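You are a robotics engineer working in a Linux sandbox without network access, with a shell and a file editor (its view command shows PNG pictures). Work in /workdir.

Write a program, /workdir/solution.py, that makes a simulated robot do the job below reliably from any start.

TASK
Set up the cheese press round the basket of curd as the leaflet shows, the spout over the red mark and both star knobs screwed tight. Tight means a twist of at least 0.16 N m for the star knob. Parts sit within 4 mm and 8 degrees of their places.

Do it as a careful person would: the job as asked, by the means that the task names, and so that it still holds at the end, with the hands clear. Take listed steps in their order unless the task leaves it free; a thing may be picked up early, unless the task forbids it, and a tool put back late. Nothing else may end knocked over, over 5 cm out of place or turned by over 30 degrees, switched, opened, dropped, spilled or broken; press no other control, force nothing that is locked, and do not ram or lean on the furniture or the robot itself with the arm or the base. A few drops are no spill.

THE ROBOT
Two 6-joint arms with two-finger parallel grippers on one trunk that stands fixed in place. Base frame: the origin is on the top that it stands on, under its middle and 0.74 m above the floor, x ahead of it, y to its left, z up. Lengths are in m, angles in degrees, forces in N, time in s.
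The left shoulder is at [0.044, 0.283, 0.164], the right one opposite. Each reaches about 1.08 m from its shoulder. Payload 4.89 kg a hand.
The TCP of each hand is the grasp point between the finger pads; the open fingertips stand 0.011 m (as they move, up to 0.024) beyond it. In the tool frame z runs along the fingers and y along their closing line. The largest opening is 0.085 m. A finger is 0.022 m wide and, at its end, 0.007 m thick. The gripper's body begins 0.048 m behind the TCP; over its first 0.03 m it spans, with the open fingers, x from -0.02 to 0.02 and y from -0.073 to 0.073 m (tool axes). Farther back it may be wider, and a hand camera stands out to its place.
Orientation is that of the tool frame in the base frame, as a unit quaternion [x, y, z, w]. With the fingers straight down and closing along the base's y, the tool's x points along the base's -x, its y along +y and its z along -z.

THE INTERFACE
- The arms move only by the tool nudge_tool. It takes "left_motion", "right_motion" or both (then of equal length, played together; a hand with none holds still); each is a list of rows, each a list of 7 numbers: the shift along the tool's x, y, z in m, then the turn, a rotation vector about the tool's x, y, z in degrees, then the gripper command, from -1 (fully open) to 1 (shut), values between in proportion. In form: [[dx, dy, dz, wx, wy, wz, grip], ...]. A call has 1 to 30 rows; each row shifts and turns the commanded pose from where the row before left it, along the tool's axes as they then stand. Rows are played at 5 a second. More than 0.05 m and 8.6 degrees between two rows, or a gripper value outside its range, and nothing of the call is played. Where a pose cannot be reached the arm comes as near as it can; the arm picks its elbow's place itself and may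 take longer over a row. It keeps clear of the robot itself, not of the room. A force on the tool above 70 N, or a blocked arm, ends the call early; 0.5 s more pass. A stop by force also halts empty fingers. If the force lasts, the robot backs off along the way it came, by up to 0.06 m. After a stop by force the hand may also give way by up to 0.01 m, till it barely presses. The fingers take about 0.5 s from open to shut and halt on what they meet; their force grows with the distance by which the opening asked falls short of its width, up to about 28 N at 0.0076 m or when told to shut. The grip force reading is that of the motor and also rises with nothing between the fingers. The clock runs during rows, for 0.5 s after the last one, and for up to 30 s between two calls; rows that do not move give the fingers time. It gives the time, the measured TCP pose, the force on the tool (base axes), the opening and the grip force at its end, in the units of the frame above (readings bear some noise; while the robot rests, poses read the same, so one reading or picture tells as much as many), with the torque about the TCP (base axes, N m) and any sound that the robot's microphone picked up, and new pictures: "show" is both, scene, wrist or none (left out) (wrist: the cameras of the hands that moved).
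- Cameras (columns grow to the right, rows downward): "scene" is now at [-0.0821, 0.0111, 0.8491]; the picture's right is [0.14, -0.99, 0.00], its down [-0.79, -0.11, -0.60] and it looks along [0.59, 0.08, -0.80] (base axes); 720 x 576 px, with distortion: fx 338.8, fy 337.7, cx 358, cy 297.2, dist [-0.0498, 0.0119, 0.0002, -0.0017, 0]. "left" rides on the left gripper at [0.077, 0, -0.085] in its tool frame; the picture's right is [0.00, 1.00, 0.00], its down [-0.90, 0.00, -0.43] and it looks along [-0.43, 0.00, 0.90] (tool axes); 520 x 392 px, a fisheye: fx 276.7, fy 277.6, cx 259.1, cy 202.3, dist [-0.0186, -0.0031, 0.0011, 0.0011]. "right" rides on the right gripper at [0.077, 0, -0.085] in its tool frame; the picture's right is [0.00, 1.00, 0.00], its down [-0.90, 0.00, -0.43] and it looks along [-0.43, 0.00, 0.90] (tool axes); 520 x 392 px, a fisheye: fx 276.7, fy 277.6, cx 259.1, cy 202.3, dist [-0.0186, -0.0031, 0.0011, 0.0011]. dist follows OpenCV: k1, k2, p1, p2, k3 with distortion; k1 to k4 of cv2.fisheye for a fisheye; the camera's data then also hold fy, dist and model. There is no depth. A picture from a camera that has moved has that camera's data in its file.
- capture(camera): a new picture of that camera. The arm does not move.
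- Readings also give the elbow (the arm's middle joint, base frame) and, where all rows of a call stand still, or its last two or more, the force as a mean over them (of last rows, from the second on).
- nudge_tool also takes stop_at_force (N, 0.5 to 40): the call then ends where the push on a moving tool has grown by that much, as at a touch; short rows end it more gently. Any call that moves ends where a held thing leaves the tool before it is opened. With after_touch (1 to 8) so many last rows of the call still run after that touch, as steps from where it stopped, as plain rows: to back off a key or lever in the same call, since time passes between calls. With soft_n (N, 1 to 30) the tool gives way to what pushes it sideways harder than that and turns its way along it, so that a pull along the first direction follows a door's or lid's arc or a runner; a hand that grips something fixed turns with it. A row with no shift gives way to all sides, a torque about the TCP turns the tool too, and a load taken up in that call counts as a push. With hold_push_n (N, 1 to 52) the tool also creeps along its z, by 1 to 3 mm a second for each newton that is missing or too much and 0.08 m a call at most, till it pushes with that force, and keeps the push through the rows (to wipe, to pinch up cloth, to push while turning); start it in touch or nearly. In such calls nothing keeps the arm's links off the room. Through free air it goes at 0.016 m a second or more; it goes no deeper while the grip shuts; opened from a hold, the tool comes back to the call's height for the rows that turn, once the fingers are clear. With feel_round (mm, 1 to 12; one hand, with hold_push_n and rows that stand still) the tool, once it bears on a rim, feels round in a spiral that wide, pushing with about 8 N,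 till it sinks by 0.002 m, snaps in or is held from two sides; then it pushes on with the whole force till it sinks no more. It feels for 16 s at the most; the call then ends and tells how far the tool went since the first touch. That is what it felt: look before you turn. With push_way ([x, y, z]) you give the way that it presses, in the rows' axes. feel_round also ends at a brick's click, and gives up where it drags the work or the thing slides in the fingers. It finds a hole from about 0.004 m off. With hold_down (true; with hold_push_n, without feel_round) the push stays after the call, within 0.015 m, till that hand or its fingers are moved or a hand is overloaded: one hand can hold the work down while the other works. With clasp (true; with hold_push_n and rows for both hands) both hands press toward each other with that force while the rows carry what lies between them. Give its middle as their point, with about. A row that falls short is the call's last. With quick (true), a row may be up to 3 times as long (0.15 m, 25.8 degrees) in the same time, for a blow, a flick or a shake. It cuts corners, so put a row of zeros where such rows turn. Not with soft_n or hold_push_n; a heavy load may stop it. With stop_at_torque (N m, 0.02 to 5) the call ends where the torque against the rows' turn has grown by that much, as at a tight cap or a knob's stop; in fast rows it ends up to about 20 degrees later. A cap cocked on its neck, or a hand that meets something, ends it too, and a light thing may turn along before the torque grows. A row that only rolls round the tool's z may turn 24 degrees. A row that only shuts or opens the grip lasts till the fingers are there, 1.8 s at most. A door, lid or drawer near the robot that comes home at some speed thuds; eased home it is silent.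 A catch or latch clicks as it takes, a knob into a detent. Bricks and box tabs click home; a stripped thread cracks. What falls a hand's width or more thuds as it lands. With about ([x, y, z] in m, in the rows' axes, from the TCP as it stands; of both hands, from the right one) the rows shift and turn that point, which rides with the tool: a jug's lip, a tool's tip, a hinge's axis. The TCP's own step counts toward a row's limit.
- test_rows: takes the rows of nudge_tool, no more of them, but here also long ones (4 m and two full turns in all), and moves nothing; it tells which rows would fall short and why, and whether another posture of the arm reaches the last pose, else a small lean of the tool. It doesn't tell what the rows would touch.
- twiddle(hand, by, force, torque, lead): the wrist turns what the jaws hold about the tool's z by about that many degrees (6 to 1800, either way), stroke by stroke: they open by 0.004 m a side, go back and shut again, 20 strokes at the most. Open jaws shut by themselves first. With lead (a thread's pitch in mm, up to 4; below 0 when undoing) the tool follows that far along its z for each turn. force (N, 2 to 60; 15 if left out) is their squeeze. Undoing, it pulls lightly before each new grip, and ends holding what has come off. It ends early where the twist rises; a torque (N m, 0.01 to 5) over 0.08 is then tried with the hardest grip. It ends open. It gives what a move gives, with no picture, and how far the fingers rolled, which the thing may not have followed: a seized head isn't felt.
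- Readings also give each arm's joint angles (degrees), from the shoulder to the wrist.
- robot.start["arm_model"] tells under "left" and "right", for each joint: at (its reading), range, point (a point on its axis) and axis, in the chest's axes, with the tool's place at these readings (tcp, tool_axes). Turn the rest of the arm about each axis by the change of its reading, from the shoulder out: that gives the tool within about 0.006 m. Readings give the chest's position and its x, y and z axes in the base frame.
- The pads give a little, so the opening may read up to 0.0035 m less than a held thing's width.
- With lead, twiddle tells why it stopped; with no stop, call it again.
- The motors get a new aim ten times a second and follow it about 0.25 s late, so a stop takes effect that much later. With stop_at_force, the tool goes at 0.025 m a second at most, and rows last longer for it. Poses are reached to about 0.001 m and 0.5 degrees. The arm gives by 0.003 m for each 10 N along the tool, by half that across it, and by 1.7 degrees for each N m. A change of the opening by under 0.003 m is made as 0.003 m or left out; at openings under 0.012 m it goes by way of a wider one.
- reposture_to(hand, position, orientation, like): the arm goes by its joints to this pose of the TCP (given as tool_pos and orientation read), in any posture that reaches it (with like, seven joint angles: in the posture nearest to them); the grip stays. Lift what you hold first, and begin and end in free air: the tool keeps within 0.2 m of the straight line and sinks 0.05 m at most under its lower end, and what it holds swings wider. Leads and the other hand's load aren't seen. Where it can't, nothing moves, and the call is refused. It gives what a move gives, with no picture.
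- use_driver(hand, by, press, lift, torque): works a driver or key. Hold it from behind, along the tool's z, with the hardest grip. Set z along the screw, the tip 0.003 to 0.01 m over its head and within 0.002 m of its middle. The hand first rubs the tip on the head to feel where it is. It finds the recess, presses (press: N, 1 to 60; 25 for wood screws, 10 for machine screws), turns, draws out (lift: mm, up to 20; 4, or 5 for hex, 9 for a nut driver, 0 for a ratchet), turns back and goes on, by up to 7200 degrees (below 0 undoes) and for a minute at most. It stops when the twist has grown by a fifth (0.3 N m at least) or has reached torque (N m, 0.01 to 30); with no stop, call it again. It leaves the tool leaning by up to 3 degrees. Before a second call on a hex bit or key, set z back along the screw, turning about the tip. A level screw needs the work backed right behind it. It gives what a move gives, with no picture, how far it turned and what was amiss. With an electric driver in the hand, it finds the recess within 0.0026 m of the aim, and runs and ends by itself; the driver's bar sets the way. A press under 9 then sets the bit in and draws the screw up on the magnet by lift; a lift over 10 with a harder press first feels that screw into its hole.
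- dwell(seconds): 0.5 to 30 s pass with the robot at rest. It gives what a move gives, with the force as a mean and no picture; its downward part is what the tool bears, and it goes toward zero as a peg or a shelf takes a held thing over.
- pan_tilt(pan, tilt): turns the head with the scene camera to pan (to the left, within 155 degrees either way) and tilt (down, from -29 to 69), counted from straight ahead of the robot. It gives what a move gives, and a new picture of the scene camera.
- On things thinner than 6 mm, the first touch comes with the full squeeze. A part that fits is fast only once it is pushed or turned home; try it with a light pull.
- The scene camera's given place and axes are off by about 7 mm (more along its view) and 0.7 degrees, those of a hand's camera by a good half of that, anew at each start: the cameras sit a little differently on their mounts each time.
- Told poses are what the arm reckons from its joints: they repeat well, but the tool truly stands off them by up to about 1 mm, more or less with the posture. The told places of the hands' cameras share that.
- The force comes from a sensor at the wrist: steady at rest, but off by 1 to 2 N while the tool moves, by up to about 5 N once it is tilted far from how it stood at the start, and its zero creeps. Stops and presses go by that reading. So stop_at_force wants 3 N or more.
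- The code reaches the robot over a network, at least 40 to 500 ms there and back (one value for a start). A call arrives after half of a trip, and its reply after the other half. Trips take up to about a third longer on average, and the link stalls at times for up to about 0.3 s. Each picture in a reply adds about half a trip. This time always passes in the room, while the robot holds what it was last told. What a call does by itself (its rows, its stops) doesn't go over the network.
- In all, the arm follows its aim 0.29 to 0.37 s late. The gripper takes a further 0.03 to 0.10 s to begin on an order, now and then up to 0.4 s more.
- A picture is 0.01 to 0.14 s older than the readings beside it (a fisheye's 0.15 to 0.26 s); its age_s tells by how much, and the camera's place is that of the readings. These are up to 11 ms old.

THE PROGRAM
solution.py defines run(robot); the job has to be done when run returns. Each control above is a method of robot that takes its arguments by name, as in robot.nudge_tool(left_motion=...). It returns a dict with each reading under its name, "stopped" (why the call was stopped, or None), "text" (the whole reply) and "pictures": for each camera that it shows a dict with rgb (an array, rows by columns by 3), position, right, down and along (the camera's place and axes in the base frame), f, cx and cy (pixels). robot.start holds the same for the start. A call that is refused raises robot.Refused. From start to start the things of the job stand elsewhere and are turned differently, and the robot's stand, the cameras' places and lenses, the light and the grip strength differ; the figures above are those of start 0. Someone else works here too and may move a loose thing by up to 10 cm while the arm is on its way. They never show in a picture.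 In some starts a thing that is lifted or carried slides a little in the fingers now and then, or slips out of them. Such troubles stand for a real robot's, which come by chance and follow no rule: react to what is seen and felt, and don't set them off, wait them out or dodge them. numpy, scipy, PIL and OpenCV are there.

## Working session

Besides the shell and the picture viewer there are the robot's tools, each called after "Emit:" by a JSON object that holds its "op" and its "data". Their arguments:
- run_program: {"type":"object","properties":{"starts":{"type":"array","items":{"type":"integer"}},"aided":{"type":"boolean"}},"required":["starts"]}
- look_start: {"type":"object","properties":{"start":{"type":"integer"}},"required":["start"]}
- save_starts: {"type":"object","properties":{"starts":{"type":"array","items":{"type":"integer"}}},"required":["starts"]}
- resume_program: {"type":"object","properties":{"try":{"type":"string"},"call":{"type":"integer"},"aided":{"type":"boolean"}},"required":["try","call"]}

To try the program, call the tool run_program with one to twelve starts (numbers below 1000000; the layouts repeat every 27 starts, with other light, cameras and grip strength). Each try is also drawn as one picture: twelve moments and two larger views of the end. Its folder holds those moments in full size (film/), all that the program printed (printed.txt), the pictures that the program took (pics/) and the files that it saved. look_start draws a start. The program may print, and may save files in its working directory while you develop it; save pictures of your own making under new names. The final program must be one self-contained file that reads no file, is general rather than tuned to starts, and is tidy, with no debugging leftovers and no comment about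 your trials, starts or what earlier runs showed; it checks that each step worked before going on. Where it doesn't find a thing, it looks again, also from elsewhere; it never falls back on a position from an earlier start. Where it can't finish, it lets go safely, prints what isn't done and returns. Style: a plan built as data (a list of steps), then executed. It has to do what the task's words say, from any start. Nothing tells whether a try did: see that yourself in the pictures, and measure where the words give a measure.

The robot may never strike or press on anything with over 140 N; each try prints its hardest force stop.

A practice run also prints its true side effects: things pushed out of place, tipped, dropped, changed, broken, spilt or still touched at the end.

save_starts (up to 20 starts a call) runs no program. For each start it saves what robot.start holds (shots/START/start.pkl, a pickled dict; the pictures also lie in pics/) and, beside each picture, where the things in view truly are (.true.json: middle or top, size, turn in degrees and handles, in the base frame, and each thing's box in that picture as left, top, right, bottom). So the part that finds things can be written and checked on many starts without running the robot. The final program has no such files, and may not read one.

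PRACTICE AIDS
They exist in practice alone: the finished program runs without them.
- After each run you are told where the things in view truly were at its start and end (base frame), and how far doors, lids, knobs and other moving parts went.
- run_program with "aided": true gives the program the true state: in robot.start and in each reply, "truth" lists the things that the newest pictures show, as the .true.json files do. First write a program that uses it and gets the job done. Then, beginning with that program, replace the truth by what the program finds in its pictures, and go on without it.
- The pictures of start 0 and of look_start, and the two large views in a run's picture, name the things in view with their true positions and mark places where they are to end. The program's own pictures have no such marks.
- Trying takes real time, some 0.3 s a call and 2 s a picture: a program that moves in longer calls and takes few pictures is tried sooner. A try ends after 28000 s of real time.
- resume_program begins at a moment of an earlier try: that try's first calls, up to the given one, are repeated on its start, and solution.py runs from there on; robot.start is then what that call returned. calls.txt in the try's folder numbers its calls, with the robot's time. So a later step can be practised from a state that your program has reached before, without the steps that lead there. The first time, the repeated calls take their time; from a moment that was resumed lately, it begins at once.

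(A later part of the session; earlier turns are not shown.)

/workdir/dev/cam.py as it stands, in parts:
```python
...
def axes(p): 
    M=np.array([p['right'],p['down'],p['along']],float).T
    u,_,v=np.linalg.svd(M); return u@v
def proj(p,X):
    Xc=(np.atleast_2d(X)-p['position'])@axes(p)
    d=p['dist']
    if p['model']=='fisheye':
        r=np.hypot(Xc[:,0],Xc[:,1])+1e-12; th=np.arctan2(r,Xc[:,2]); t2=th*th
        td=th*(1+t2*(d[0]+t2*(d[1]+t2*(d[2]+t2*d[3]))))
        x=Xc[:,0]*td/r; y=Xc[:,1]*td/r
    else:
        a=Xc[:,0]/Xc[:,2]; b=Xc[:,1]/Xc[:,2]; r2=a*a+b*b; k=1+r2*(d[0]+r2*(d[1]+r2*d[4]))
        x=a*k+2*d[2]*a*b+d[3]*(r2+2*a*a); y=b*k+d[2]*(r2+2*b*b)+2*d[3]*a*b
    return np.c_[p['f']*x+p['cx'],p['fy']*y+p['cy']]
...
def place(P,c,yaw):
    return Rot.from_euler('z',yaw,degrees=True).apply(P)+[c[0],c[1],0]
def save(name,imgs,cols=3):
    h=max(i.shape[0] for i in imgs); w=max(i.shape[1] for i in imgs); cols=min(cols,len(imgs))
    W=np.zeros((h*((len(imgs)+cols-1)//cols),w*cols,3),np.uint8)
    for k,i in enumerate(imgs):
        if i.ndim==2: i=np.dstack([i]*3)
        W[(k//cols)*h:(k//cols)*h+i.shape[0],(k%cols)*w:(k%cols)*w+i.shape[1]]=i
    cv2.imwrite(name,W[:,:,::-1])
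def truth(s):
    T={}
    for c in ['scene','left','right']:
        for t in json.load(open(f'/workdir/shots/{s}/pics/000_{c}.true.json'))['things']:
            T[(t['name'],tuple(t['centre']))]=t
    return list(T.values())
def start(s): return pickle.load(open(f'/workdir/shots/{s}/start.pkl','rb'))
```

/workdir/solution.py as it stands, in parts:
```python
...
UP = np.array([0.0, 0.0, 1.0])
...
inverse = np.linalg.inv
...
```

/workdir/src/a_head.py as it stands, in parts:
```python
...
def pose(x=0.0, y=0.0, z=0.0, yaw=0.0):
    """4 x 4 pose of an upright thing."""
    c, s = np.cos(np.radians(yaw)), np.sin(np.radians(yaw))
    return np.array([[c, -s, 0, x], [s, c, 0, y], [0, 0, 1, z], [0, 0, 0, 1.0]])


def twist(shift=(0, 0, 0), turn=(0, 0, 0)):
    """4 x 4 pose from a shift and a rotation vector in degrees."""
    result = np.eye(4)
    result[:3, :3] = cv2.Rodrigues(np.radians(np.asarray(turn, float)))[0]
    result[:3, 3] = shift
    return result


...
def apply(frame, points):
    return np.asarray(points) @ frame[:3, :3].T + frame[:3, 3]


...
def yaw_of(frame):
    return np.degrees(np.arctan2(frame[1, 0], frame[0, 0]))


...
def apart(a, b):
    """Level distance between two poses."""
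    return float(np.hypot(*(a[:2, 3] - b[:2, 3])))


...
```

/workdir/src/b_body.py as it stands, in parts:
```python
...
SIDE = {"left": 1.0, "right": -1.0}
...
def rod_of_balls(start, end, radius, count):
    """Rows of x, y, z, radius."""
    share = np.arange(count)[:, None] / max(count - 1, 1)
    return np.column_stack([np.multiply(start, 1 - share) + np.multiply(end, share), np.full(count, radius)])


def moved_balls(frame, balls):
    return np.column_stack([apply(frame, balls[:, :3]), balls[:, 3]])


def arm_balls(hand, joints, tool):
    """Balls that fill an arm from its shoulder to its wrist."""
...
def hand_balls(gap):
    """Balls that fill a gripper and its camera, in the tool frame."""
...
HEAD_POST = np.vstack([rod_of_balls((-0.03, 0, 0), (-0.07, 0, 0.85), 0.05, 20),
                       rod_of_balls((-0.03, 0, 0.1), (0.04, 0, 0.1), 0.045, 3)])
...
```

```bash
cd /workdir; sed -i 's/rod_of_balls(shoulder, elbow, 0.053, 20)/rod_of_balls(shoulder, elbow, 0.056, 20)/' src/b_body.py
cat > src/c_shapes.py <<'E'


# ---------------------------------------------------------------- the things of the job

# A contrast weighs the step in brightness, warmth and greenness from outside an edge to inside it.
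PALE_WOOD, PINE, DARK_WOOD = (2.0, -2.0, 3.0), (2.5, -2.5, 12.0), (-2.0, 0.0, -10.0)
GREY, WHITE, BLACK, RED, HOLE = (0, -3.0, 0), (1.5, -1.8, 0), (-1.0, -1.5, 0), (0, 0, -4.0), (-2.0, 0, 0)
ALWAYS, FAR_SIDE, NEAR_SIDE = 0, 1, -1

TABLE_TOP, BOARD_TOP, BATTEN_TOP = 0.0, 0.016, 0.024
PRESS_TOP, ROD_TOP, ROD_REACH = 0.031, 0.191, 0.095
LEAFLET_RIDGE = np.array([0.0, 0.05, 0.263])


def edge_points(points, along, out, contrast, side=ALWAYS):
    """Rows of place, direction along the edge, direction out of the thing, contrast and side."""
    columns = [np.broadcast_to(c, (len(points), 3)) for c in (points, along, out, contrast)]
    return np.column_stack(columns + [np.full(len(points), side)])


def ring(radius, z, contrast, count, side=ALWAYS, x=0.0, lobes=0.0):
    angle = (np.arange(count) + 0.5) * 2 * np.pi / count
    reach = radius - lobes * np.cos(6 * angle)
    points = np.column_stack([x + reach * np.cos(angle), reach * np.sin(angle), np.full(count, z)])
    along = np.roll(points, -1, axis=0) - np.roll(points, 1, axis=0)
    along /= np.linalg.norm(along, axis=1, keepdims=True)
    return edge_points(points, along, np.cross(along, UP), contrast, side)


def straight(start, end, out, contrast, count, side=ALWAYS):
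    along = np.subtract(end, start)
    return edge_points(np.linspace(start, end, count), along / np.linalg.norm(along), out, contrast, side)


def rectangle(half_x, half_y, z, corner, contrast, step, side=ALWAYS, y=0.0):
    a, b = half_x - corner, half_y - corner
    return np.vstack([line for s in (-1, 1) for line in (
        straight((-a, y + s * half_y, z), (a, y + s * half_y, z), (0, s, 0), contrast, int(2 * a / step) + 2, side),
        straight((s * half_x, y - b, z), (s * half_x, y + b, z), (s, 0, 0), contrast, int(2 * b / step) + 2, side))])


def ring_of_balls(reach, heights, radius, count):
    return np.vstack([np.column_stack([ring(reach, z, GREY, count)[:, :3], np.full(count, radius)]) for z in heights])


def sheet_of_balls(half_x, low, high, radius):
    """Balls over a flat sheet that runs along x and from the (y, z) of low to that of high."""
    rows = np.linspace(low, high, int(np.hypot(*np.subtract(high, low)) / (1.4 * radius)) + 2)
    count = int(2 * half_x / (1.4 * radius)) + 2
    return np.vstack([rod_of_balls((-half_x, *row), (half_x, *row), radius, count) for row in rows])


@dataclass(eq=False)
class Shape:
    """A thing in its own frame, whose origin is the middle of its foot."""
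    name: str
    rims: list                  # edges that are fixed on the thing
    flanks: list                # upright cylinders: x, radius, foot, top, contrast
    balls: np.ndarray
    turns: tuple = (0,)         # the yaws at which it looks different
    rests: tuple = (BOARD_TOP, TABLE_TOP)
    grain: float = 0.002        # the step in which it is searched for

    def edges(self, eye):
        """The edges that show from an eye at that place in the thing's frame."""
        rows = list(self.rims)
        for x, radius, foot, top, contrast in self.flanks:
            toward = np.arctan2(eye[1], eye[0] - x)
            spread = np.arccos(radius / max(np.hypot(eye[0] - x, eye[1]), 1.5 * radius))
            for angle in (toward - spread, toward + spread):
                out = np.array([np.cos(angle), np.sin(angle), 0])
                rows.append(straight(radius * out + (x, 0, foot), radius * out + (x, 0, top), out, contrast,
                                     int((top - foot) / 0.005) + 2))
        rows = np.vstack(rows)
        return rows[np.sum((rows[:, :3] - eye) * rows[:, 6:9], axis=1) * rows[:, 12] >= 0]


RODS = (-ROD_REACH, ROD_REACH)
PRESS = Shape(
    "press", [rectangle(0.12, 0.078, PRESS_TOP, 0.014, PALE_WOOD, 0.008),
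              rectangle(0.02, 0.006, PRESS_TOP, 0.002, RED, 0.005, y=-0.072)],
    [(x, 0.005, 0.045, 0.186, GREY) for x in RODS],
    np.vstack([sheet_of_balls(0.108, (-0.066, 0.013), (0.066, 0.013), 0.017)]
              + [rod_of_balls((x, 0, 0.035), (x, 0, ROD_TOP - 0.005), 0.0055, 20) for x in RODS]),
    turns=range(0, 360, 6), rests=(TABLE_TOP,), grain=0.004)
LEAFLET = Shape(
    "leaflet", [rectangle(0.21, 0.0965, 0.002, 0.01, GREY, 0.03),
                straight(LEAFLET_RIDGE - (0.2, 0, 0), LEAFLET_RIDGE + (0.2, 0, 0), (0, 0.5, 0.87), GREY, 20)]
    + [straight((s * 0.21, -0.085, 0.02), (s * 0.21, 0.04, 0.245), (s, 0, 0), GREY, 10) for s in (-1, 1)], [],
    np.vstack([sheet_of_balls(0.204, (-0.093, 0.006), (0.047, 0.258), 0.008),
               sheet_of_balls(0.195, (-0.06, -0.008), (0.082, -0.008), 0.016)]
              + [rod_of_balls((x, 0.075, 0.02), (x, 0.0, 0.16), 0.012, 10) for x in (-0.11, 0.11)]),
    turns=range(0, 360, 4), rests=(TABLE_TOP,), grain=0.008)
PAN = Shape(
    "whey pan", [ring(0.061, 0.022, GREY, 56), straight((0.0925, -0.008, 0.018), (0.0925, 0.008, 0.018), (1, 0, 0), GREY, 4)]
    + [straight((0.067, s * 0.011, 0.021), (0.089, s * 0.011, 0.021), (0, s, 0), GREY, 8) for s in (-1, 1)], [],
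    np.vstack([ring_of_balls(0.054, [0.014], 0.009, 28), ring_of_balls(0.035, [0.0], 0.011, 14),
               rod_of_balls((0.07, 0, 0.014), (0.084, 0, 0.014), 0.011, 2)]),
    turns=range(0, 360, 10), grain=0.003)
BASKET = Shape(
    "curd basket", [ring(0.045, 0.09, WHITE, 48, FAR_SIDE), ring(0.045, 0.0, WHITE, 32, NEAR_SIDE)],
    [(0, 0.045, 0.008, 0.085, WHITE)],
    np.vstack([ring_of_balls(0.036, (0.009, 0.024, 0.039, 0.054, 0.068, 0.081), 0.01, 18),
               rod_of_balls((0, 0, 0.025), (0, 0, 0.025), 0.03, 1)]), grain=0.003)
DISC = Shape(
    "pressing disc", [ring(0.04, 0.012, PINE, 48)], [],
    np.vstack([ring_of_balls(0.033, [0.005], 0.007, 20), ring_of_balls(0.019, [0.004], 0.008, 10),
               rod_of_balls((0, 0, 0.012), (0, 0, 0.037), 0.01, 4)]))
BLOCK = Shape(
    "pressing block", [ring(0.02, 0.05, DARK_WOOD, 32, FAR_SIDE), ring(0.02, 0.0, DARK_WOOD, 24, NEAR_SIDE),
                       ring(0.011, 0.05, HOLE, 24)],
    [(0, 0.02, 0.005, 0.045, DARK_WOOD)], ring_of_balls(0.011, (0.009, 0.02, 0.031, 0.042), 0.0095, 8))
BAR = Shape(
    "cross bar", [rectangle(0.118, 0.02, 0.02, 0.007, PINE, 0.007)] + [ring(0.0056, 0.02, HOLE, 14, x=x) for x in RODS], [],
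    sheet_of_balls(0.108, (-0.01, 0.01), (0.01, 0.01), 0.011),
    turns=range(0, 180, 3), rests=(BATTEN_TOP, BOARD_TOP, TABLE_TOP))
COLLAR = Shape(
    "thrust collar", [ring(0.013, 0.018, WHITE, 32), ring(0.0056, 0.018, HOLE, 16)], [],
    ring_of_balls(0.005, [0.009], 0.009, 6), grain=0.0015)
KNOB = Shape(
    "star knob", [ring(0.019, 0.024, BLACK, 48, lobes=0.0018)], [],
    ring_of_balls(0.009, [0.013], 0.012, 6), turns=range(0, 60, 15), grain=0.0015)
E
cat > src/d_sight.py <<'E'


# ---------------------------------------------------------------- seeing

TONES = np.array([[1 / 3, 1 / 3, 1 / 3], [1, 0, -1], [-0.5, 1, -0.5]])    # of the logarithm of red, green, blue
NO_BALLS = np.empty((0, 4))

# How far a fit may take a thing from where it was thought to be: m along, degrees about its axes.
STANDING = np.array([0.02, 0.02, 0.0002, 0.01, 0.01, 20])
ANY_HEIGHT = np.array([0.02, 0.02, 0.01, 0.01, 0.01, 20])
MOUNT_PLAY = np.array([0.004, 0.004, 0.004, 0.5, 0.5, 0.5])


class Camera:
    """A lens, and how it sits on its mount compared with its told place."""

    def __init__(self, picture):
        self.focal = np.array([picture["f"], picture.get("fy", picture["f"])])
        self.centre = np.array([picture["cx"], picture["cy"]])
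        self.dist = np.asarray(picture.get("dist", np.zeros(5)), float)
        self.fisheye = picture.get("model") == "fisheye"
        self.mount = np.eye(4)

    def pixels(self, points):
        x, y, z = points.T
        k = self.dist
        off_axis = np.hypot(x, y) + 1e-9
        angle = np.arctan2(off_axis, z)
        if self.fisheye:
            flat = points[:, :2] * (angle * np.polyval([*k[::-1], 1], angle ** 2) / off_axis)[:, None]
        else:
            a, b = x / np.maximum(z, 1e-3), y / np.maximum(z, 1e-3)
            r2 = a * a + b * b
            scale = np.polyval([k[4], k[1], k[0], 1], r2) + 2 * (k[3] * a + k[2] * b)
            flat = np.column_stack([a * scale + k[3] * r2, b * scale + k[2] * r2])
        return np.where(angle[:, None] < 1.07, flat * self.focal + self.centre, -100.0)


class View:
    """A picture, with the balls that stood in its way."""

    def __init__(self, camera, picture, screens=NO_BALLS):
        self.camera, self.screens = camera, screens
        self.rgb = picture["rgb"].astype(np.float32)
        self.told = np.eye(4)
        self.told[:3, :3] = Rotation.from_matrix(np.column_stack([picture[k] for k in ("right", "down", "along")])).as_matrix()
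        self.told[:3, 3] = picture["position"]

    @property
    def frame(self):
        return self.told @ self.camera.mount

    def pixels(self, points):
        return self.camera.pixels(apply(inverse(self.frame), points))

    def shows(self, points, screens=NO_BALLS):
        """Which points lie inside the picture and behind no ball."""
        pixels = self.pixels(points)
        inside = np.all((pixels > 3) & (pixels < np.array(self.rgb.shape[1::-1]) - 4), axis=1)
        balls, eye = np.vstack([self.screens, screens]), self.frame[:3, 3]
        centres, rays = balls[:, :3] - eye, points - eye
        length = np.linalg.norm(rays, axis=1, keepdims=True)
        depth = rays @ centres.T / length
        pierced = np.sum(centres ** 2, axis=1) - depth ** 2 < balls[:, 3] ** 2
        return inside & ~np.any(pierced & (depth > 0.015) & (depth < length - balls[:, 3]), axis=1)

    def sample(self, pixels):
        return cv2.remap(self.rgb, pixels.astype(np.float32), None, cv2.INTER_LINEAR, borderMode=cv2.BORDER_REPLICATE)


@dataclass
class Sighting:
    frame: np.ndarray
    quality: float      # the share of the edges in view that were found where the shape has them
    shown: float        # the share of the shape's edges that was in view


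def match_edges(view, shape, frame, width, screens):
    """Seeks each edge across its course: the points, the pixels found, the way across, their strength."""
    every = shape.edges(apply(inverse(frame), view.frame[:3, 3]))
    edges = every[view.shows(apply(frame, every[:, :3]), screens)]
    if not len(edges):
        return np.empty((0, 3)), np.empty((0, 2)), np.empty((0, 2)), np.empty(0), len(every)
    here, ahead, outside = (view.pixels(apply(frame, edges[:, :3] + step))
                            for step in (0, 2e-4 * edges[:, 3:6], 2e-4 * edges[:, 6:9]))
    along = (ahead - here) / (np.linalg.norm(ahead - here, axis=1, keepdims=True) + 1e-9)
    across = along[:, ::-1] * (1, -1)
    across *= np.sign(np.sum(across * (outside - here), axis=1, keepdims=True))
    steps = np.arange(-np.ceil(2 * width) - 3, np.ceil(2 * width) + 4) / 2
    line = here[:, None] + steps[:, None] * across[:, None]
    colours = np.mean([view.sample(line + k * along[:, None]) for k in (-1, 0, 1)], axis=0)
    weights = edges[:, 9:12] @ TONES / (colours.mean(axis=1) + 10)
    signal = np.einsum("nsc,nc->ns", colours, weights)
    drop, steps = signal[:, :-4] - signal[:, 4:], steps[2:-2]
    best = np.argmax((drop * np.exp(-0.5 * (steps / width) ** 2))[:, 1:-1], axis=1) + 1
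    before, peak, after = (drop[np.arange(len(best)), best + k] for k in (-1, 0, 1))
    offset = steps[best] + 0.5 * np.clip((before - after) / np.minimum(2 * (before + after - 2 * peak), -1e-6), -1, 1)
    return edges[:, :3], here + offset[:, None] * across, across, peak, len(every)


def fit(shape, guess, views, error, play=STANDING, screens=NO_BALLS, calibrate=False):
    """Lays a shape's edges on those in the views, from a guess that is off by up to about error.

    With calibrate, the mount of the views' camera is fitted too."""
    camera = views[0].camera
    mount = camera.mount
    play = np.concatenate([play, MOUNT_PLAY]) if calibrate else play
    change = np.zeros(len(play))

    def placed(values):
        if calibrate:
            camera.mount = mount @ twist(values[6:9], values[9:])
        return guess @ twist(values[:3], values[3:6])

    def misses(values):
        frame = placed(values)
        return np.concatenate([np.sum((view.pixels(apply(frame, points)) - found) * across, axis=1)
                               for view, (points, found, across, _, _) in zip(views, matches)])

    for share in (1, 1, 0.5, 0.5, 0.25, 0.1, 0, 0):
        frame = placed(change)
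        widths = [np.clip(share * error * view.camera.focal[0] / np.linalg.norm(view.frame[:3, 3] - frame[:3, 3]), 2, 30)
                  for view in views]
        matches = [match_edges(view, shape, frame, width, screens) for view, width in zip(views, widths)]
        strength = np.concatenate([match[3] for match in matches])
        if len(strength) < 8:
            return Sighting(placed(0 * change), 0.0, 0.0)
        miss = misses(change)
        slopes = np.column_stack([(misses(change + 1e-3 * unit) - miss) * 1e3 for unit in np.diag(play)])
        step = np.zeros(len(play))
        for scale in np.array([1, 0.6, 0.4, 0.25, 0.25, 0.25]) * max(widths):
            weight = np.clip(strength - 0.1, 0, 0.5) * 2 / (1 + ((miss + slopes @ step) / scale) ** 2) / scale ** 2
            step = -np.linalg.solve(slopes.T @ (weight[:, None] * slopes) + np.eye(len(play)),
                                    slopes.T @ (weight * miss) + change / play)
        change = change + step * play
    agreeing = (np.abs(misses(change)) < 1) & (strength > 0.2)
    return Sighting(placed(change), float(agreeing.mean()), len(strength) / sum(match[4] for match in matches))


def likely_places(view, shape, middle, radius, rest, count):
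    """Slides a shape's outline over the picture, as if it stood at the height rest, and gives the best poses."""
    eye, grain = view.frame[:3, 3], shape.grain
    posts = [ring(r, z, contrast, 8, x=x) for x, r, foot, top, contrast in shape.flanks
             for z in np.arange(foot + 0.02, top, 0.035)]
    edges = np.vstack(shape.rims + posts)
    rim = int(np.hypot(edges[:, 0], edges[:, 1]).max() / grain) + 3
    span = 2 * int(radius / grain) + 1
    axis = (np.arange(span + 2 * rim) - span // 2 - rim) * grain
    xs, ys = np.meshgrid(middle[0] + axis, middle[1] + axis, indexing="ij")

    @lru_cache(maxsize=None)
    def level(z):
        points = np.dstack([xs, ys, np.full(xs.shape, rest + z)])
        sparse = points[::4, ::4]
        shown = view.shows(sparse.reshape(-1, 3)).reshape(sparse.shape[:2]).repeat(4, 0).repeat(4, 1)
        colours = view.sample(view.pixels(points.reshape(-1, 3)).reshape(*xs.shape, 2))
        return np.log(cv2.GaussianBlur(colours, (0, 0), 0.8) + 10), shown[:len(axis), :len(axis)]

    @lru_cache(maxsize=None)
    def response(z, contrast, side, direction):
        colours, shown = level(z)
        out_x, out_y = np.cos(direction * np.pi / 8), np.sin(direction * np.pi / 8)
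        slope_x, slope_y = np.gradient(colours @ (np.array(contrast) @ TONES))
        facing = ((xs - eye[0]) * out_x + (ys - eye[1]) * out_y) * side >= 0
        return (np.clip(-4 * (slope_x * out_x + slope_y * out_y), -0.6, 0.6) * shown * facing).astype(np.float32)

    scores = np.zeros((len(shape.turns), span, span), np.float32)
    for score, yaw in zip(scores, shape.turns):
        cells = np.round(apply(pose(yaw=yaw), edges[:, :3])[:, :2] / grain).astype(int) + rim
        directions = np.round((np.degrees(np.arctan2(edges[:, 7], edges[:, 6])) + yaw) / 22.5).astype(int) % 16
        for edge, (i, j), direction in zip(edges, cells, directions):
            score += response(edge[2], tuple(edge[9:12]), edge[12], direction)[i:i + span, j:j + span]
    best, places = scores.max(axis=0), []
    for _ in range(count):
        i, j = np.unravel_index(best.argmax(), best.shape)
        places.append(pose(xs[i + rim, 0], ys[0, j + rim], rest, shape.turns[scores[:, i, j].argmax()]))
        cv2.circle(best, (int(j), int(i)), max(rim // 2, 6), -1.0, -1)
    return places


def find(view, shape, middle, radius, count=3):
    """Sightings of a shape within radius of a point, the best first and each place only once."""
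    sightings = [fit(shape, guess, [view], 2.5 * shape.grain)
                 for rest in shape.rests for guess in likely_places(view, shape, middle, radius, rest, count)]
    distinct = []
    for sighting in sorted(sightings, key=lambda s: -s.quality * min(s.shown, 0.7)):
        if all(apart(sighting.frame, other.frame) > 0.024 for other in distinct):
            distinct.append(sighting)
    return distinct
E
cat > dev/v0.py <<'E'
import sys,time,pickle
for f in ('a_head','b_body','c_shapes','d_sight'): exec(compile(open(f'/workdir/src/{f}.py').read(),f,'exec'))
from cam import truth,start,save
np.set_printoptions(legacy='1.25',precision=4,suppress=True,linewidth=160)
def tool_of(r,h):
    T=np.eye(4); T[:3,:3]=Rotation.from_quat(r[h+'_orientation']).as_matrix(); T[:3,3]=r[h+'_tool_pos']; return T
def body(r):
    b=[HEAD_POST[:15]]
    for h in SIDE:
        T=tool_of(r,h); j=np.delete(r[h+'_joint angles'],2)
        b+=[arm_balls(h,j,T),moved_balls(T,hand_balls(round(r[h+'_finger_gap'],3)))]
    return np.vstack(b)
def overlay(view,items,s=2,img=None):
    if img is None: img=cv2.resize(view.rgb.astype(np.uint8),None,fx=s,fy=s,interpolation=cv2.INTER_CUBIC)
    for shape,frame in items:
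        pts,found,across,st,_=match_edges(view,shape,frame,2,NO_BALLS)
        if not len(pts): continue
        q=view.pixels(apply(frame,pts)); ok=(abs(((q-found)*across).sum(1))<1)&(st>.2)
        for p,o in zip((q+.5)*s-.5,ok): cv2.circle(img,tuple(int(v*16) for v in p),16,(0,255,0) if o else (255,0,255),-1,cv2.LINE_AA,4)
    return img
def desc(s): return '(%.4f,%.4f,%.4f,%.1f) q%.2f s%.2f'%(*s.frame[:3,3],yaw_of(s.frame),s.quality,s.shown)
E
cat > dev/v1.py <<'E'
exec(open('v0.py').read())
ims=[]
for s in (eval(sys.argv[1]) if len(sys.argv)>1 else range(27)):
    st=start(s); T=truth(s); p=st['pictures']['scene']; v=View(Camera(p),p,body(st))
    t0=time.time(); P=find(v,PRESS,(0.45,0),.65); t1=time.time(); L=find(v,LEAFLET,P[0].frame[:2,3],.5); t2=time.time()
    g=lambda n:[(t['centre'][:2],t['yaw']) for t in T if n in t['name']]
    print(s,'%.1f %.1f'%(t1-t0,t2-t1),desc(P[0]),g('base'),'2nd %.2f'%P[1].quality,'|',desc(L[0]),g('leaf'),'2nd %.2f'%L[1].quality)
    ims.append(overlay(v,[(PRESS,P[0].frame),(LEAFLET,L[0].frame)])[200:1000,200:1200])
save('/workdir/m.png',ims[:4],2)
E
cd dev; python v1.py "[0,1,25,4,2,3,5,6,7,8,9,10,11,12,13,14,15,16,17,18,19,20,21,22,23,24,26]"
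```

```text
0 0.8 0.2 (0.4912,0.0905,-0.0000,92.5) q0.97 s1.00 [([0.482, 0.093], 92.0)] 2nd 0.47 | (0.5247,0.2003,-0.0000,86.3) q0.30 s0.95 [([0.202, 0.122], 101.0)] 2nd 0.24
1 0.7 0.2 (0.4294,0.0000,0.0001,36.6) q0.96 s1.00 [([0.415, -0.006], 36.0)] 2nd 0.30 | (0.2270,0.2516,0.0000,46.2) q0.55 s0.67 [([0.213, 0.244], 46.0)] 2nd 0.23
25 0.8 0.3 (0.5335,-0.3277,0.0001,79.1) q0.93 s1.00 [([0.533, -0.333], 79.0)] 2nd 0.33 | (0.2321,-0.3276,0.0000,90.5) q0.46 s0.95 [] 2nd 0.30
4 0.8 0.2 (0.4209,-0.0110,0.0000,46.9) q0.94 s1.00 [([0.423, -0.005], 47.0)] 2nd 0.29 | (0.1608,-0.3091,-0.0000,38.5) q0.39 s0.73 [] 2nd 0.22
2 0.7 0.2 (0.3638,0.0474,0.0001,50.8) q0.92 s0.98 [([0.379, 0.037], 50.0)] 2nd 0.30 | (0.2607,0.4011,0.0000,46.4) q0.26 s0.92 [([0.155, 0.244], 49.0)] 2nd 0.22
3 0.7 0.2 (0.3554,0.0375,-0.0000,45.9) q0.90 s0.97 [([0.342, 0.04], 45.0)] 2nd 0.39 | (0.1834,0.2455,-0.0000,49.1) q0.49 s0.63 [([0.172, 0.257], 48.0)] 2nd 0.29
5 0.8 0.2 (0.3832,0.0335,-0.0000,57.2) q0.93 s1.00 [([0.392, 0.026], 57.0)] 2nd 0.45 | (0.2056,0.2495,0.0000,48.5) q0.44 s0.62 [([0.205, 0.231], 47.0)] 2nd 0.22
6 0.7 0.2 (0.3735,0.0501,-0.0000,40.0) q0.93 s0.96 [([0.379, 0.035], 40.0)] 2nd 0.43 | (0.2119,0.2576,0.0000,46.4) q0.47 s0.58 [([0.214, 0.234], 46.0)] 2nd 0.31
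7 0.7 0.2 (0.3378,0.0078,0.0001,27.0) q0.93 s0.93 [([0.333, 0.012], 27.0)] 2nd 0.31 | (0.3616,0.2365,-0.0000,-55.1) q0.23 s1.00 [([0.165, 0.223], 45.0)] 2nd 0.18
8 0.7 0.2 (0.5439,0.1102,-0.0000,102.0) q0.94 s1.00 [([0.549, 0.11], 102.0)] 2nd 0.29 | (0.2264,0.1284,0.0000,98.2) q0.62 s0.82 [([0.229, 0.125], 99.0)] 2nd 0.26
9 0.7 0.2 (0.3527,0.0006,0.0000,47.3) q0.97 s0.97 [([0.343, -0.009], 47.0)] 2nd 0.31 | (0.3270,-0.1686,-0.0000,39.6) q0.32 s0.98 [([0.171, 0.223], 43.0)] 2nd 0.23
10 0.8 0.2 (0.4996,0.0944,-0.0001,94.0) q0.98 s1.00 [([0.505, 0.087], 94.0)] 2nd 0.31 | (0.4964,0.2047,-0.0000,89.0) q0.31 s1.00 [] 2nd 0.26
11 0.7 0.2 (0.3868,0.0517,0.0001,39.4) q0.97 s1.00 [([0.386, 0.051], 40.0)] 2nd 0.25 | (0.2680,0.3358,-0.0000,-140.0) q0.25 s0.70 [([0.168, 0.247], 42.0)] 2nd 0.23
12 0.8 0.2 (0.3781,0.0330,0.0001,47.6) q0.95 s1.00 [([0.374, 0.039], 48.0)] 2nd 0.37 | (0.5280,0.2025,0.0000,-134.7) q0.25 s0.81 [([0.163, 0.229], 43.0)] 2nd 0.26
13 0.7 0.2 (0.5372,0.0947,0.0002,86.7) q0.84 s1.00 [([0.518, 0.084], 85.0)] 2nd 0.41 | (0.2332,0.0866,0.0000,97.8) q0.46 s0.85 [([0.216, 0.078], 97.0)] 2nd 0.23
14 0.8 0.2 (0.3670,0.0332,0.0001,46.8) q0.94 s1.00 [([0.363, 0.032], 47.0)] 2nd 0.29 | (0.1643,-0.3071,-0.0000,34.4) q0.33 s0.75 [([0.173, 0.224], 44.0)] 2nd 0.26
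15 0.7 0.2 (0.3661,0.0669,0.0001,44.2) q0.92 s0.98 [([0.346, 0.067], 44.0)] 2nd 0.27 | (0.2093,0.2706,0.0000,47.0) q0.28 s0.69 [([0.177, 0.257], 43.0)] 2nd 0.20
16 0.7 0.2 (0.4889,0.0896,-0.0002,91.7) q0.96 s1.00 [([0.496, 0.09], 92.0)] 2nd 0.45 | (0.2100,0.0516,-0.0000,96.8) q0.54 s0.86 [([0.214, 0.051], 97.0)] 2nd 0.37
17 0.8 0.2 (0.3704,0.0210,-0.0001,50.9) q0.87 s1.00 [([0.379, 0.013], 50.0)] 2nd 0.33 | (0.1822,0.2326,0.0000,47.7) q0.53 s0.58 [([0.191, 0.226], 47.0)] 2nd 0.32
18 0.8 0.2 (0.4031,-0.0107,-0.0001,44.2) q0.94 s1.00 [([0.399, -0.014], 45.0)] 2nd 0.36 | (0.3615,0.2165,-0.0000,-47.8) q0.25 s1.00 [([0.199, 0.229], 42.0)] 2nd 0.24
19 0.8 0.2 (0.4778,0.0905,-0.0001,105.0) q0.97 s1.00 [([0.482, 0.092], 103.0)] 2nd 0.29 | (0.2253,0.0639,-0.0000,92.4) q0.58 s0.85 [([0.227, 0.067], 91.0)] 2nd 0.31
20 0.7 0.2 (0.3619,0.0308,-0.0000,31.9) q0.97 s0.97 [([0.355, 0.025], 32.0)] 2nd 0.29 | (0.1740,0.2643,0.0000,54.7) q0.53 s0.61 [([0.165, 0.257], 55.0)] 2nd 0.18
21 0.8 0.2 (0.3602,0.0496,-0.0000,46.7) q0.98 s0.97 [([0.353, 0.045], 48.0)] 2nd 0.38 | (0.1782,0.2656,0.0000,48.1) q0.52 s0.67 [([0.166, 0.257], 49.0)] 2nd 0.21
22 0.8 0.2 (0.3118,0.0646,0.0000,30.3) q0.97 s0.84 [([0.321, 0.06], 31.0)] 2nd 0.29 | (0.1501,0.2594,0.0000,53.6) q0.43 s0.61 [([0.151, 0.241], 53.0)] 2nd 0.20
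23 0.8 0.2 (0.4289,-0.0063,-0.0001,47.2) q0.97 s1.00 [([0.424, -0.002], 47.0)] 2nd 0.42 | (0.9004,-0.3250,-0.0000,-134.9) q0.27 s0.79 [([0.185, 0.226], 45.0)] 2nd 0.21
24 0.8 0.2 (0.3851,0.0471,0.0001,37.2) q0.89 s1.00 [([0.366, 0.048], 36.0)] 2nd 0.38 | (0.1575,-0.3097,0.0000,43.6) q0.23 s0.71 [([0.172, 0.261], 52.0)] 2nd 0.22
26 0.8 0.2 (0.5142,0.0833,-0.0001,97.1) q0.94 s1.00 [([0.514, 0.093], 97.0)] 2nd 0.30 | (0.2010,0.0549,0.0000,99.7) q0.61 s0.86 [([0.197, 0.064], 100.0)] 2nd 0.35
```

View /workdir/m.png

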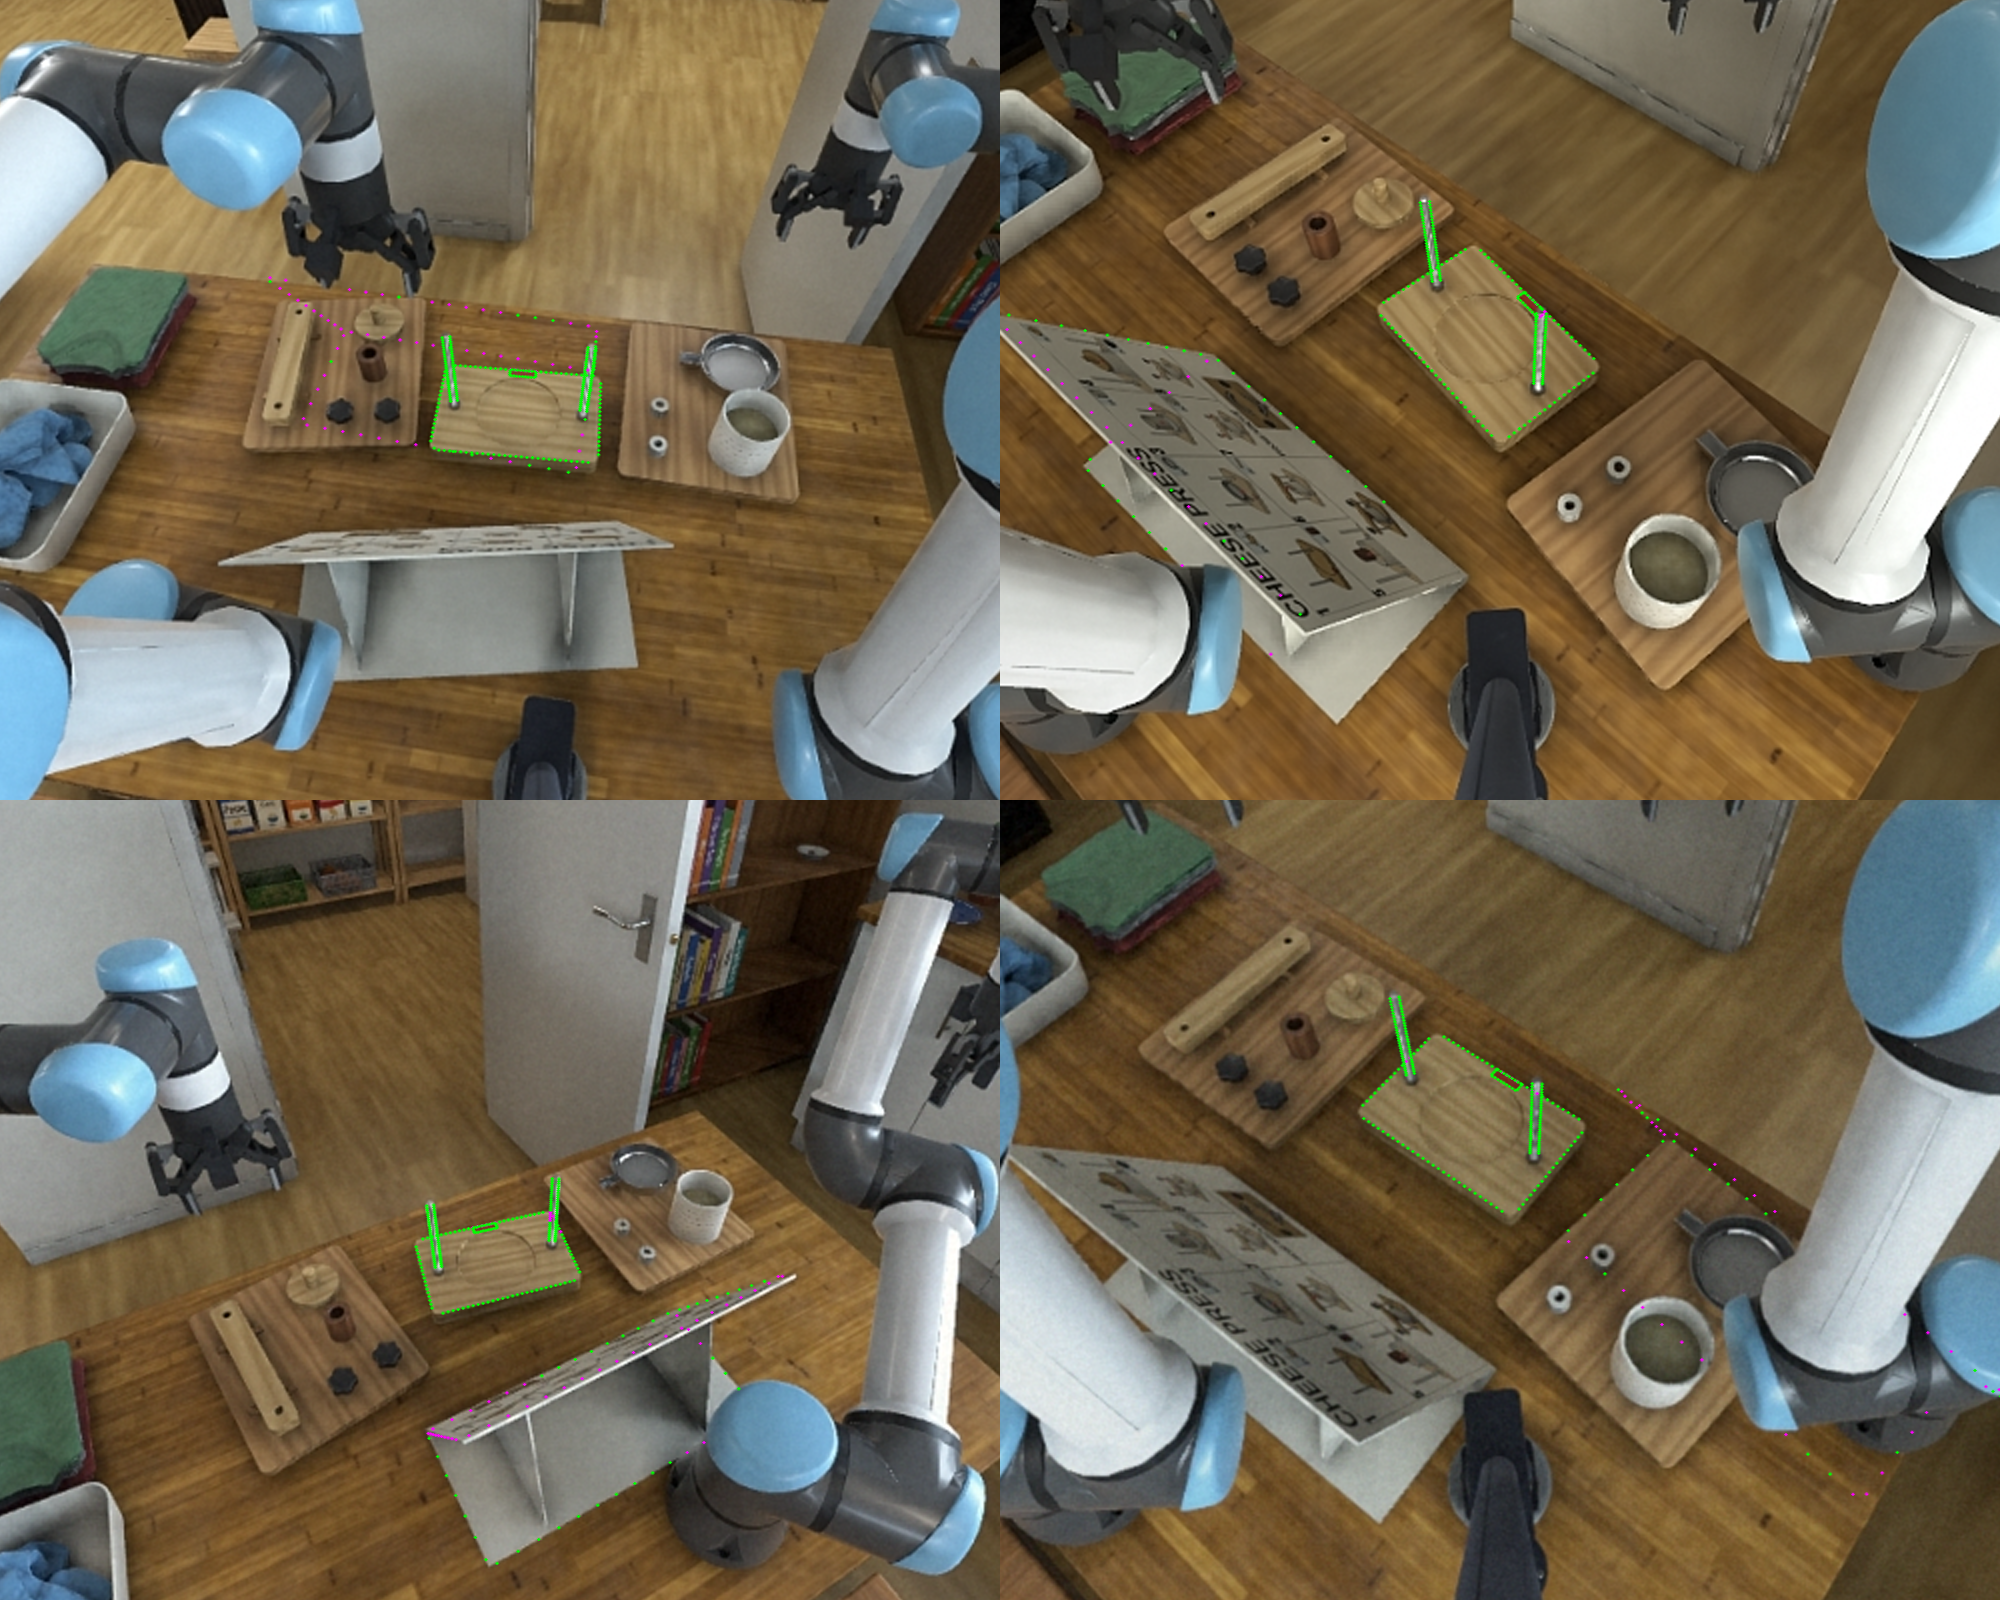

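```bash
cd /workdir/dev; cat > v2.py <<'E'
exec(open('v0.py').read())
from scipy.optimize import least_squares
SH=(0.3,-1.0,0)
def leaf(a,b,ry,rz,fy,at):
    R=np.array([0,ry,rz]); F=np.array([0,fy,.002]); o=(R-F)/np.linalg.norm(R-F)
    return Shape('l',[rectangle(a,b,0.002,0.01,SH,0.02),straight(R-(at-.01,0,0),R+(at-.01,0,0),o,SH,20)]+[straight(F+.03*o+(s*at,0,0),R-.01*o+(s*at,0,0),(s,0,0),SH,12) for s in (-1,1)],[],NO_BALLS)
V=[]
for s in range(27):
    st=start(s); T=truth(s); p=st['pictures']['scene']; v=View(Camera(p),p,body(st)[15:])
    L=[t for t in T if 'leaf' in t['name']]
    if not L: continue
    P=[t for t in T if 'base' in t['name']][0]; L=L[0]
    tp=pose(*P['centre'][:2],0,P['yaw'])
    f=fit(PRESS,tp,[v],.025,play=np.array([.0004,.0004,.0001,.01,.01,.4]),calibrate=True)
    V.append((s,v,pose(*L['centre'][:2],0,L['yaw'])))
    if s<3: print(L)
best=[]
for ry in np.arange(.03,.095,.005):
  for rz in (.255,.263,.27):
    sh=leaf(.21,.0965,ry,rz,-.0965,.21); best.append((np.mean([fit(sh,F,[v],.012).quality for s,v,F in V[:8]]),ry,rz))
print(sorted(best)[::-1][:8])
_,ry,rz=max(best); sh=leaf(.21,.0965,ry,rz,-.0965,.21)
ims=[]
for s,v,F in V:
    f=fit(sh,F,[v],.012); print(s,desc(f),(inverse(F)@f.frame)[:2,3])
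    ims.append(overlay(v,[(sh,f.frame)])[400:1000,200:900])
save('/workdir/m.png',ims[:6],3)
E
python v2.py
```

```text
{'name': 'cheese press leaflet', 'centre': [0.202, 0.122, 0.133], 'size': [0.42, 0.193, 0.265], 'yaw': 101.0, 'tilt': 0, 'foot_top_z': [0.0, 0.265], 'box': [396, -84, 514, -8]}
{'name': 'cheese press leaflet', 'centre': [0.213, 0.244, 0.133], 'size': [0.42, 0.193, 0.265], 'yaw': 46.0, 'tilt': 0, 'foot_top_z': [0.0, 0.265]}
{'name': 'cheese press leaflet', 'centre': [0.155, 0.244, 0.133], 'size': [0.42, 0.193, 0.265], 'yaw': 49.0, 'tilt': 0, 'foot_top_z': [0.0, 0.265]}
[(0.6657162427247111, 0.054999999999999986, 0.27), (0.6380981151379068, 0.059999999999999984, 0.27), (0.6174168952059231, 0.054999999999999986, 0.263), (0.6132734573354971, 0.04999999999999999, 0.255), (0.6041563580830887, 0.04499999999999999, 0.255), (0.6029673269170692, 0.04999999999999999, 0.263), (0.5662191051053349, 0.054999999999999986, 0.255), (0.565006639505411, 0.059999999999999984, 0.263)]
0 (0.2033,0.1227,0.0001,100.7) q0.71 s0.93 [ 0.0004 -0.0014]
1 (0.2123,0.2445,0.0002,45.3) q0.73 s0.94 [-0.0001  0.0008]
2 (0.1543,0.2448,0.0001,48.8) q0.66 s0.93 [0.0001 0.0011]
3 (0.1769,0.2559,-0.0001,48.9) q0.65 s0.92 [ 0.0025 -0.0044]
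5 (0.2050,0.2324,0.0001,46.8) q0.67 s0.98 [0.001 0.001]
6 (0.2123,0.2321,0.0001,46.2) q0.63 s0.94 [-0.0026 -0.0001]
7 (0.1658,0.2230,0.0001,45.0) q0.62 s0.93 [ 0.0006 -0.0005]
8 (0.2292,0.1269,0.0001,98.4) q0.66 s0.92 [ 0.0019 -0.0005]
9 (0.1718,0.2224,0.0000,43.0) q0.56 s0.94 [ 0.0001 -0.001 ]
11 (0.1680,0.2461,0.0001,42.6) q0.68 s0.94 [-0.0007 -0.0007]
12 (0.1621,0.2293,0.0001,42.7) q0.57 s0.94 [-0.0005  0.0009]
13 (0.2155,0.0795,0.0000,97.4) q0.65 s0.94 [0.0015 0.0003]
14 (0.1708,0.2224,0.0001,44.6) q0.57 s0.93 [-0.0027  0.0003]
15 (0.1758,0.2551,0.0001,43.7) q0.68 s0.93 [-0.0021 -0.0006]
16 (0.2143,0.0503,-0.0000,96.8) q0.70 s0.99 [-0.0008 -0.0002]
17 (0.1909,0.2259,0.0000,47.1) q0.59 s0.95 [-0.0001 -0.    ]
18 (0.1989,0.2290,0.0001,42.3) q0.69 s0.97 [-0.0001  0.0001]
19 (0.2269,0.0674,-0.0000,91.6) q0.68 s0.97 [0.0004 0.0001]
20 (0.1646,0.2564,0.0001,54.7) q0.71 s0.92 [-0.0007 -0.    ]
21 (0.1669,0.2579,0.0001,48.6) q0.67 s0.93 [ 0.0013 -0.0001]
22 (0.1516,0.2403,0.0001,53.2) q0.71 s0.92 [-0.0002 -0.0009]
23 (0.1853,0.2272,0.0001,45.5) q0.60 s0.87 [0.0011 0.0006]
24 (0.1712,0.2616,0.0001,51.7) q0.70 s0.91 [-0.     0.001]
26 (0.1983,0.0641,0.0001,99.6) q0.73 s0.99 [-0.0002 -0.0013]
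```

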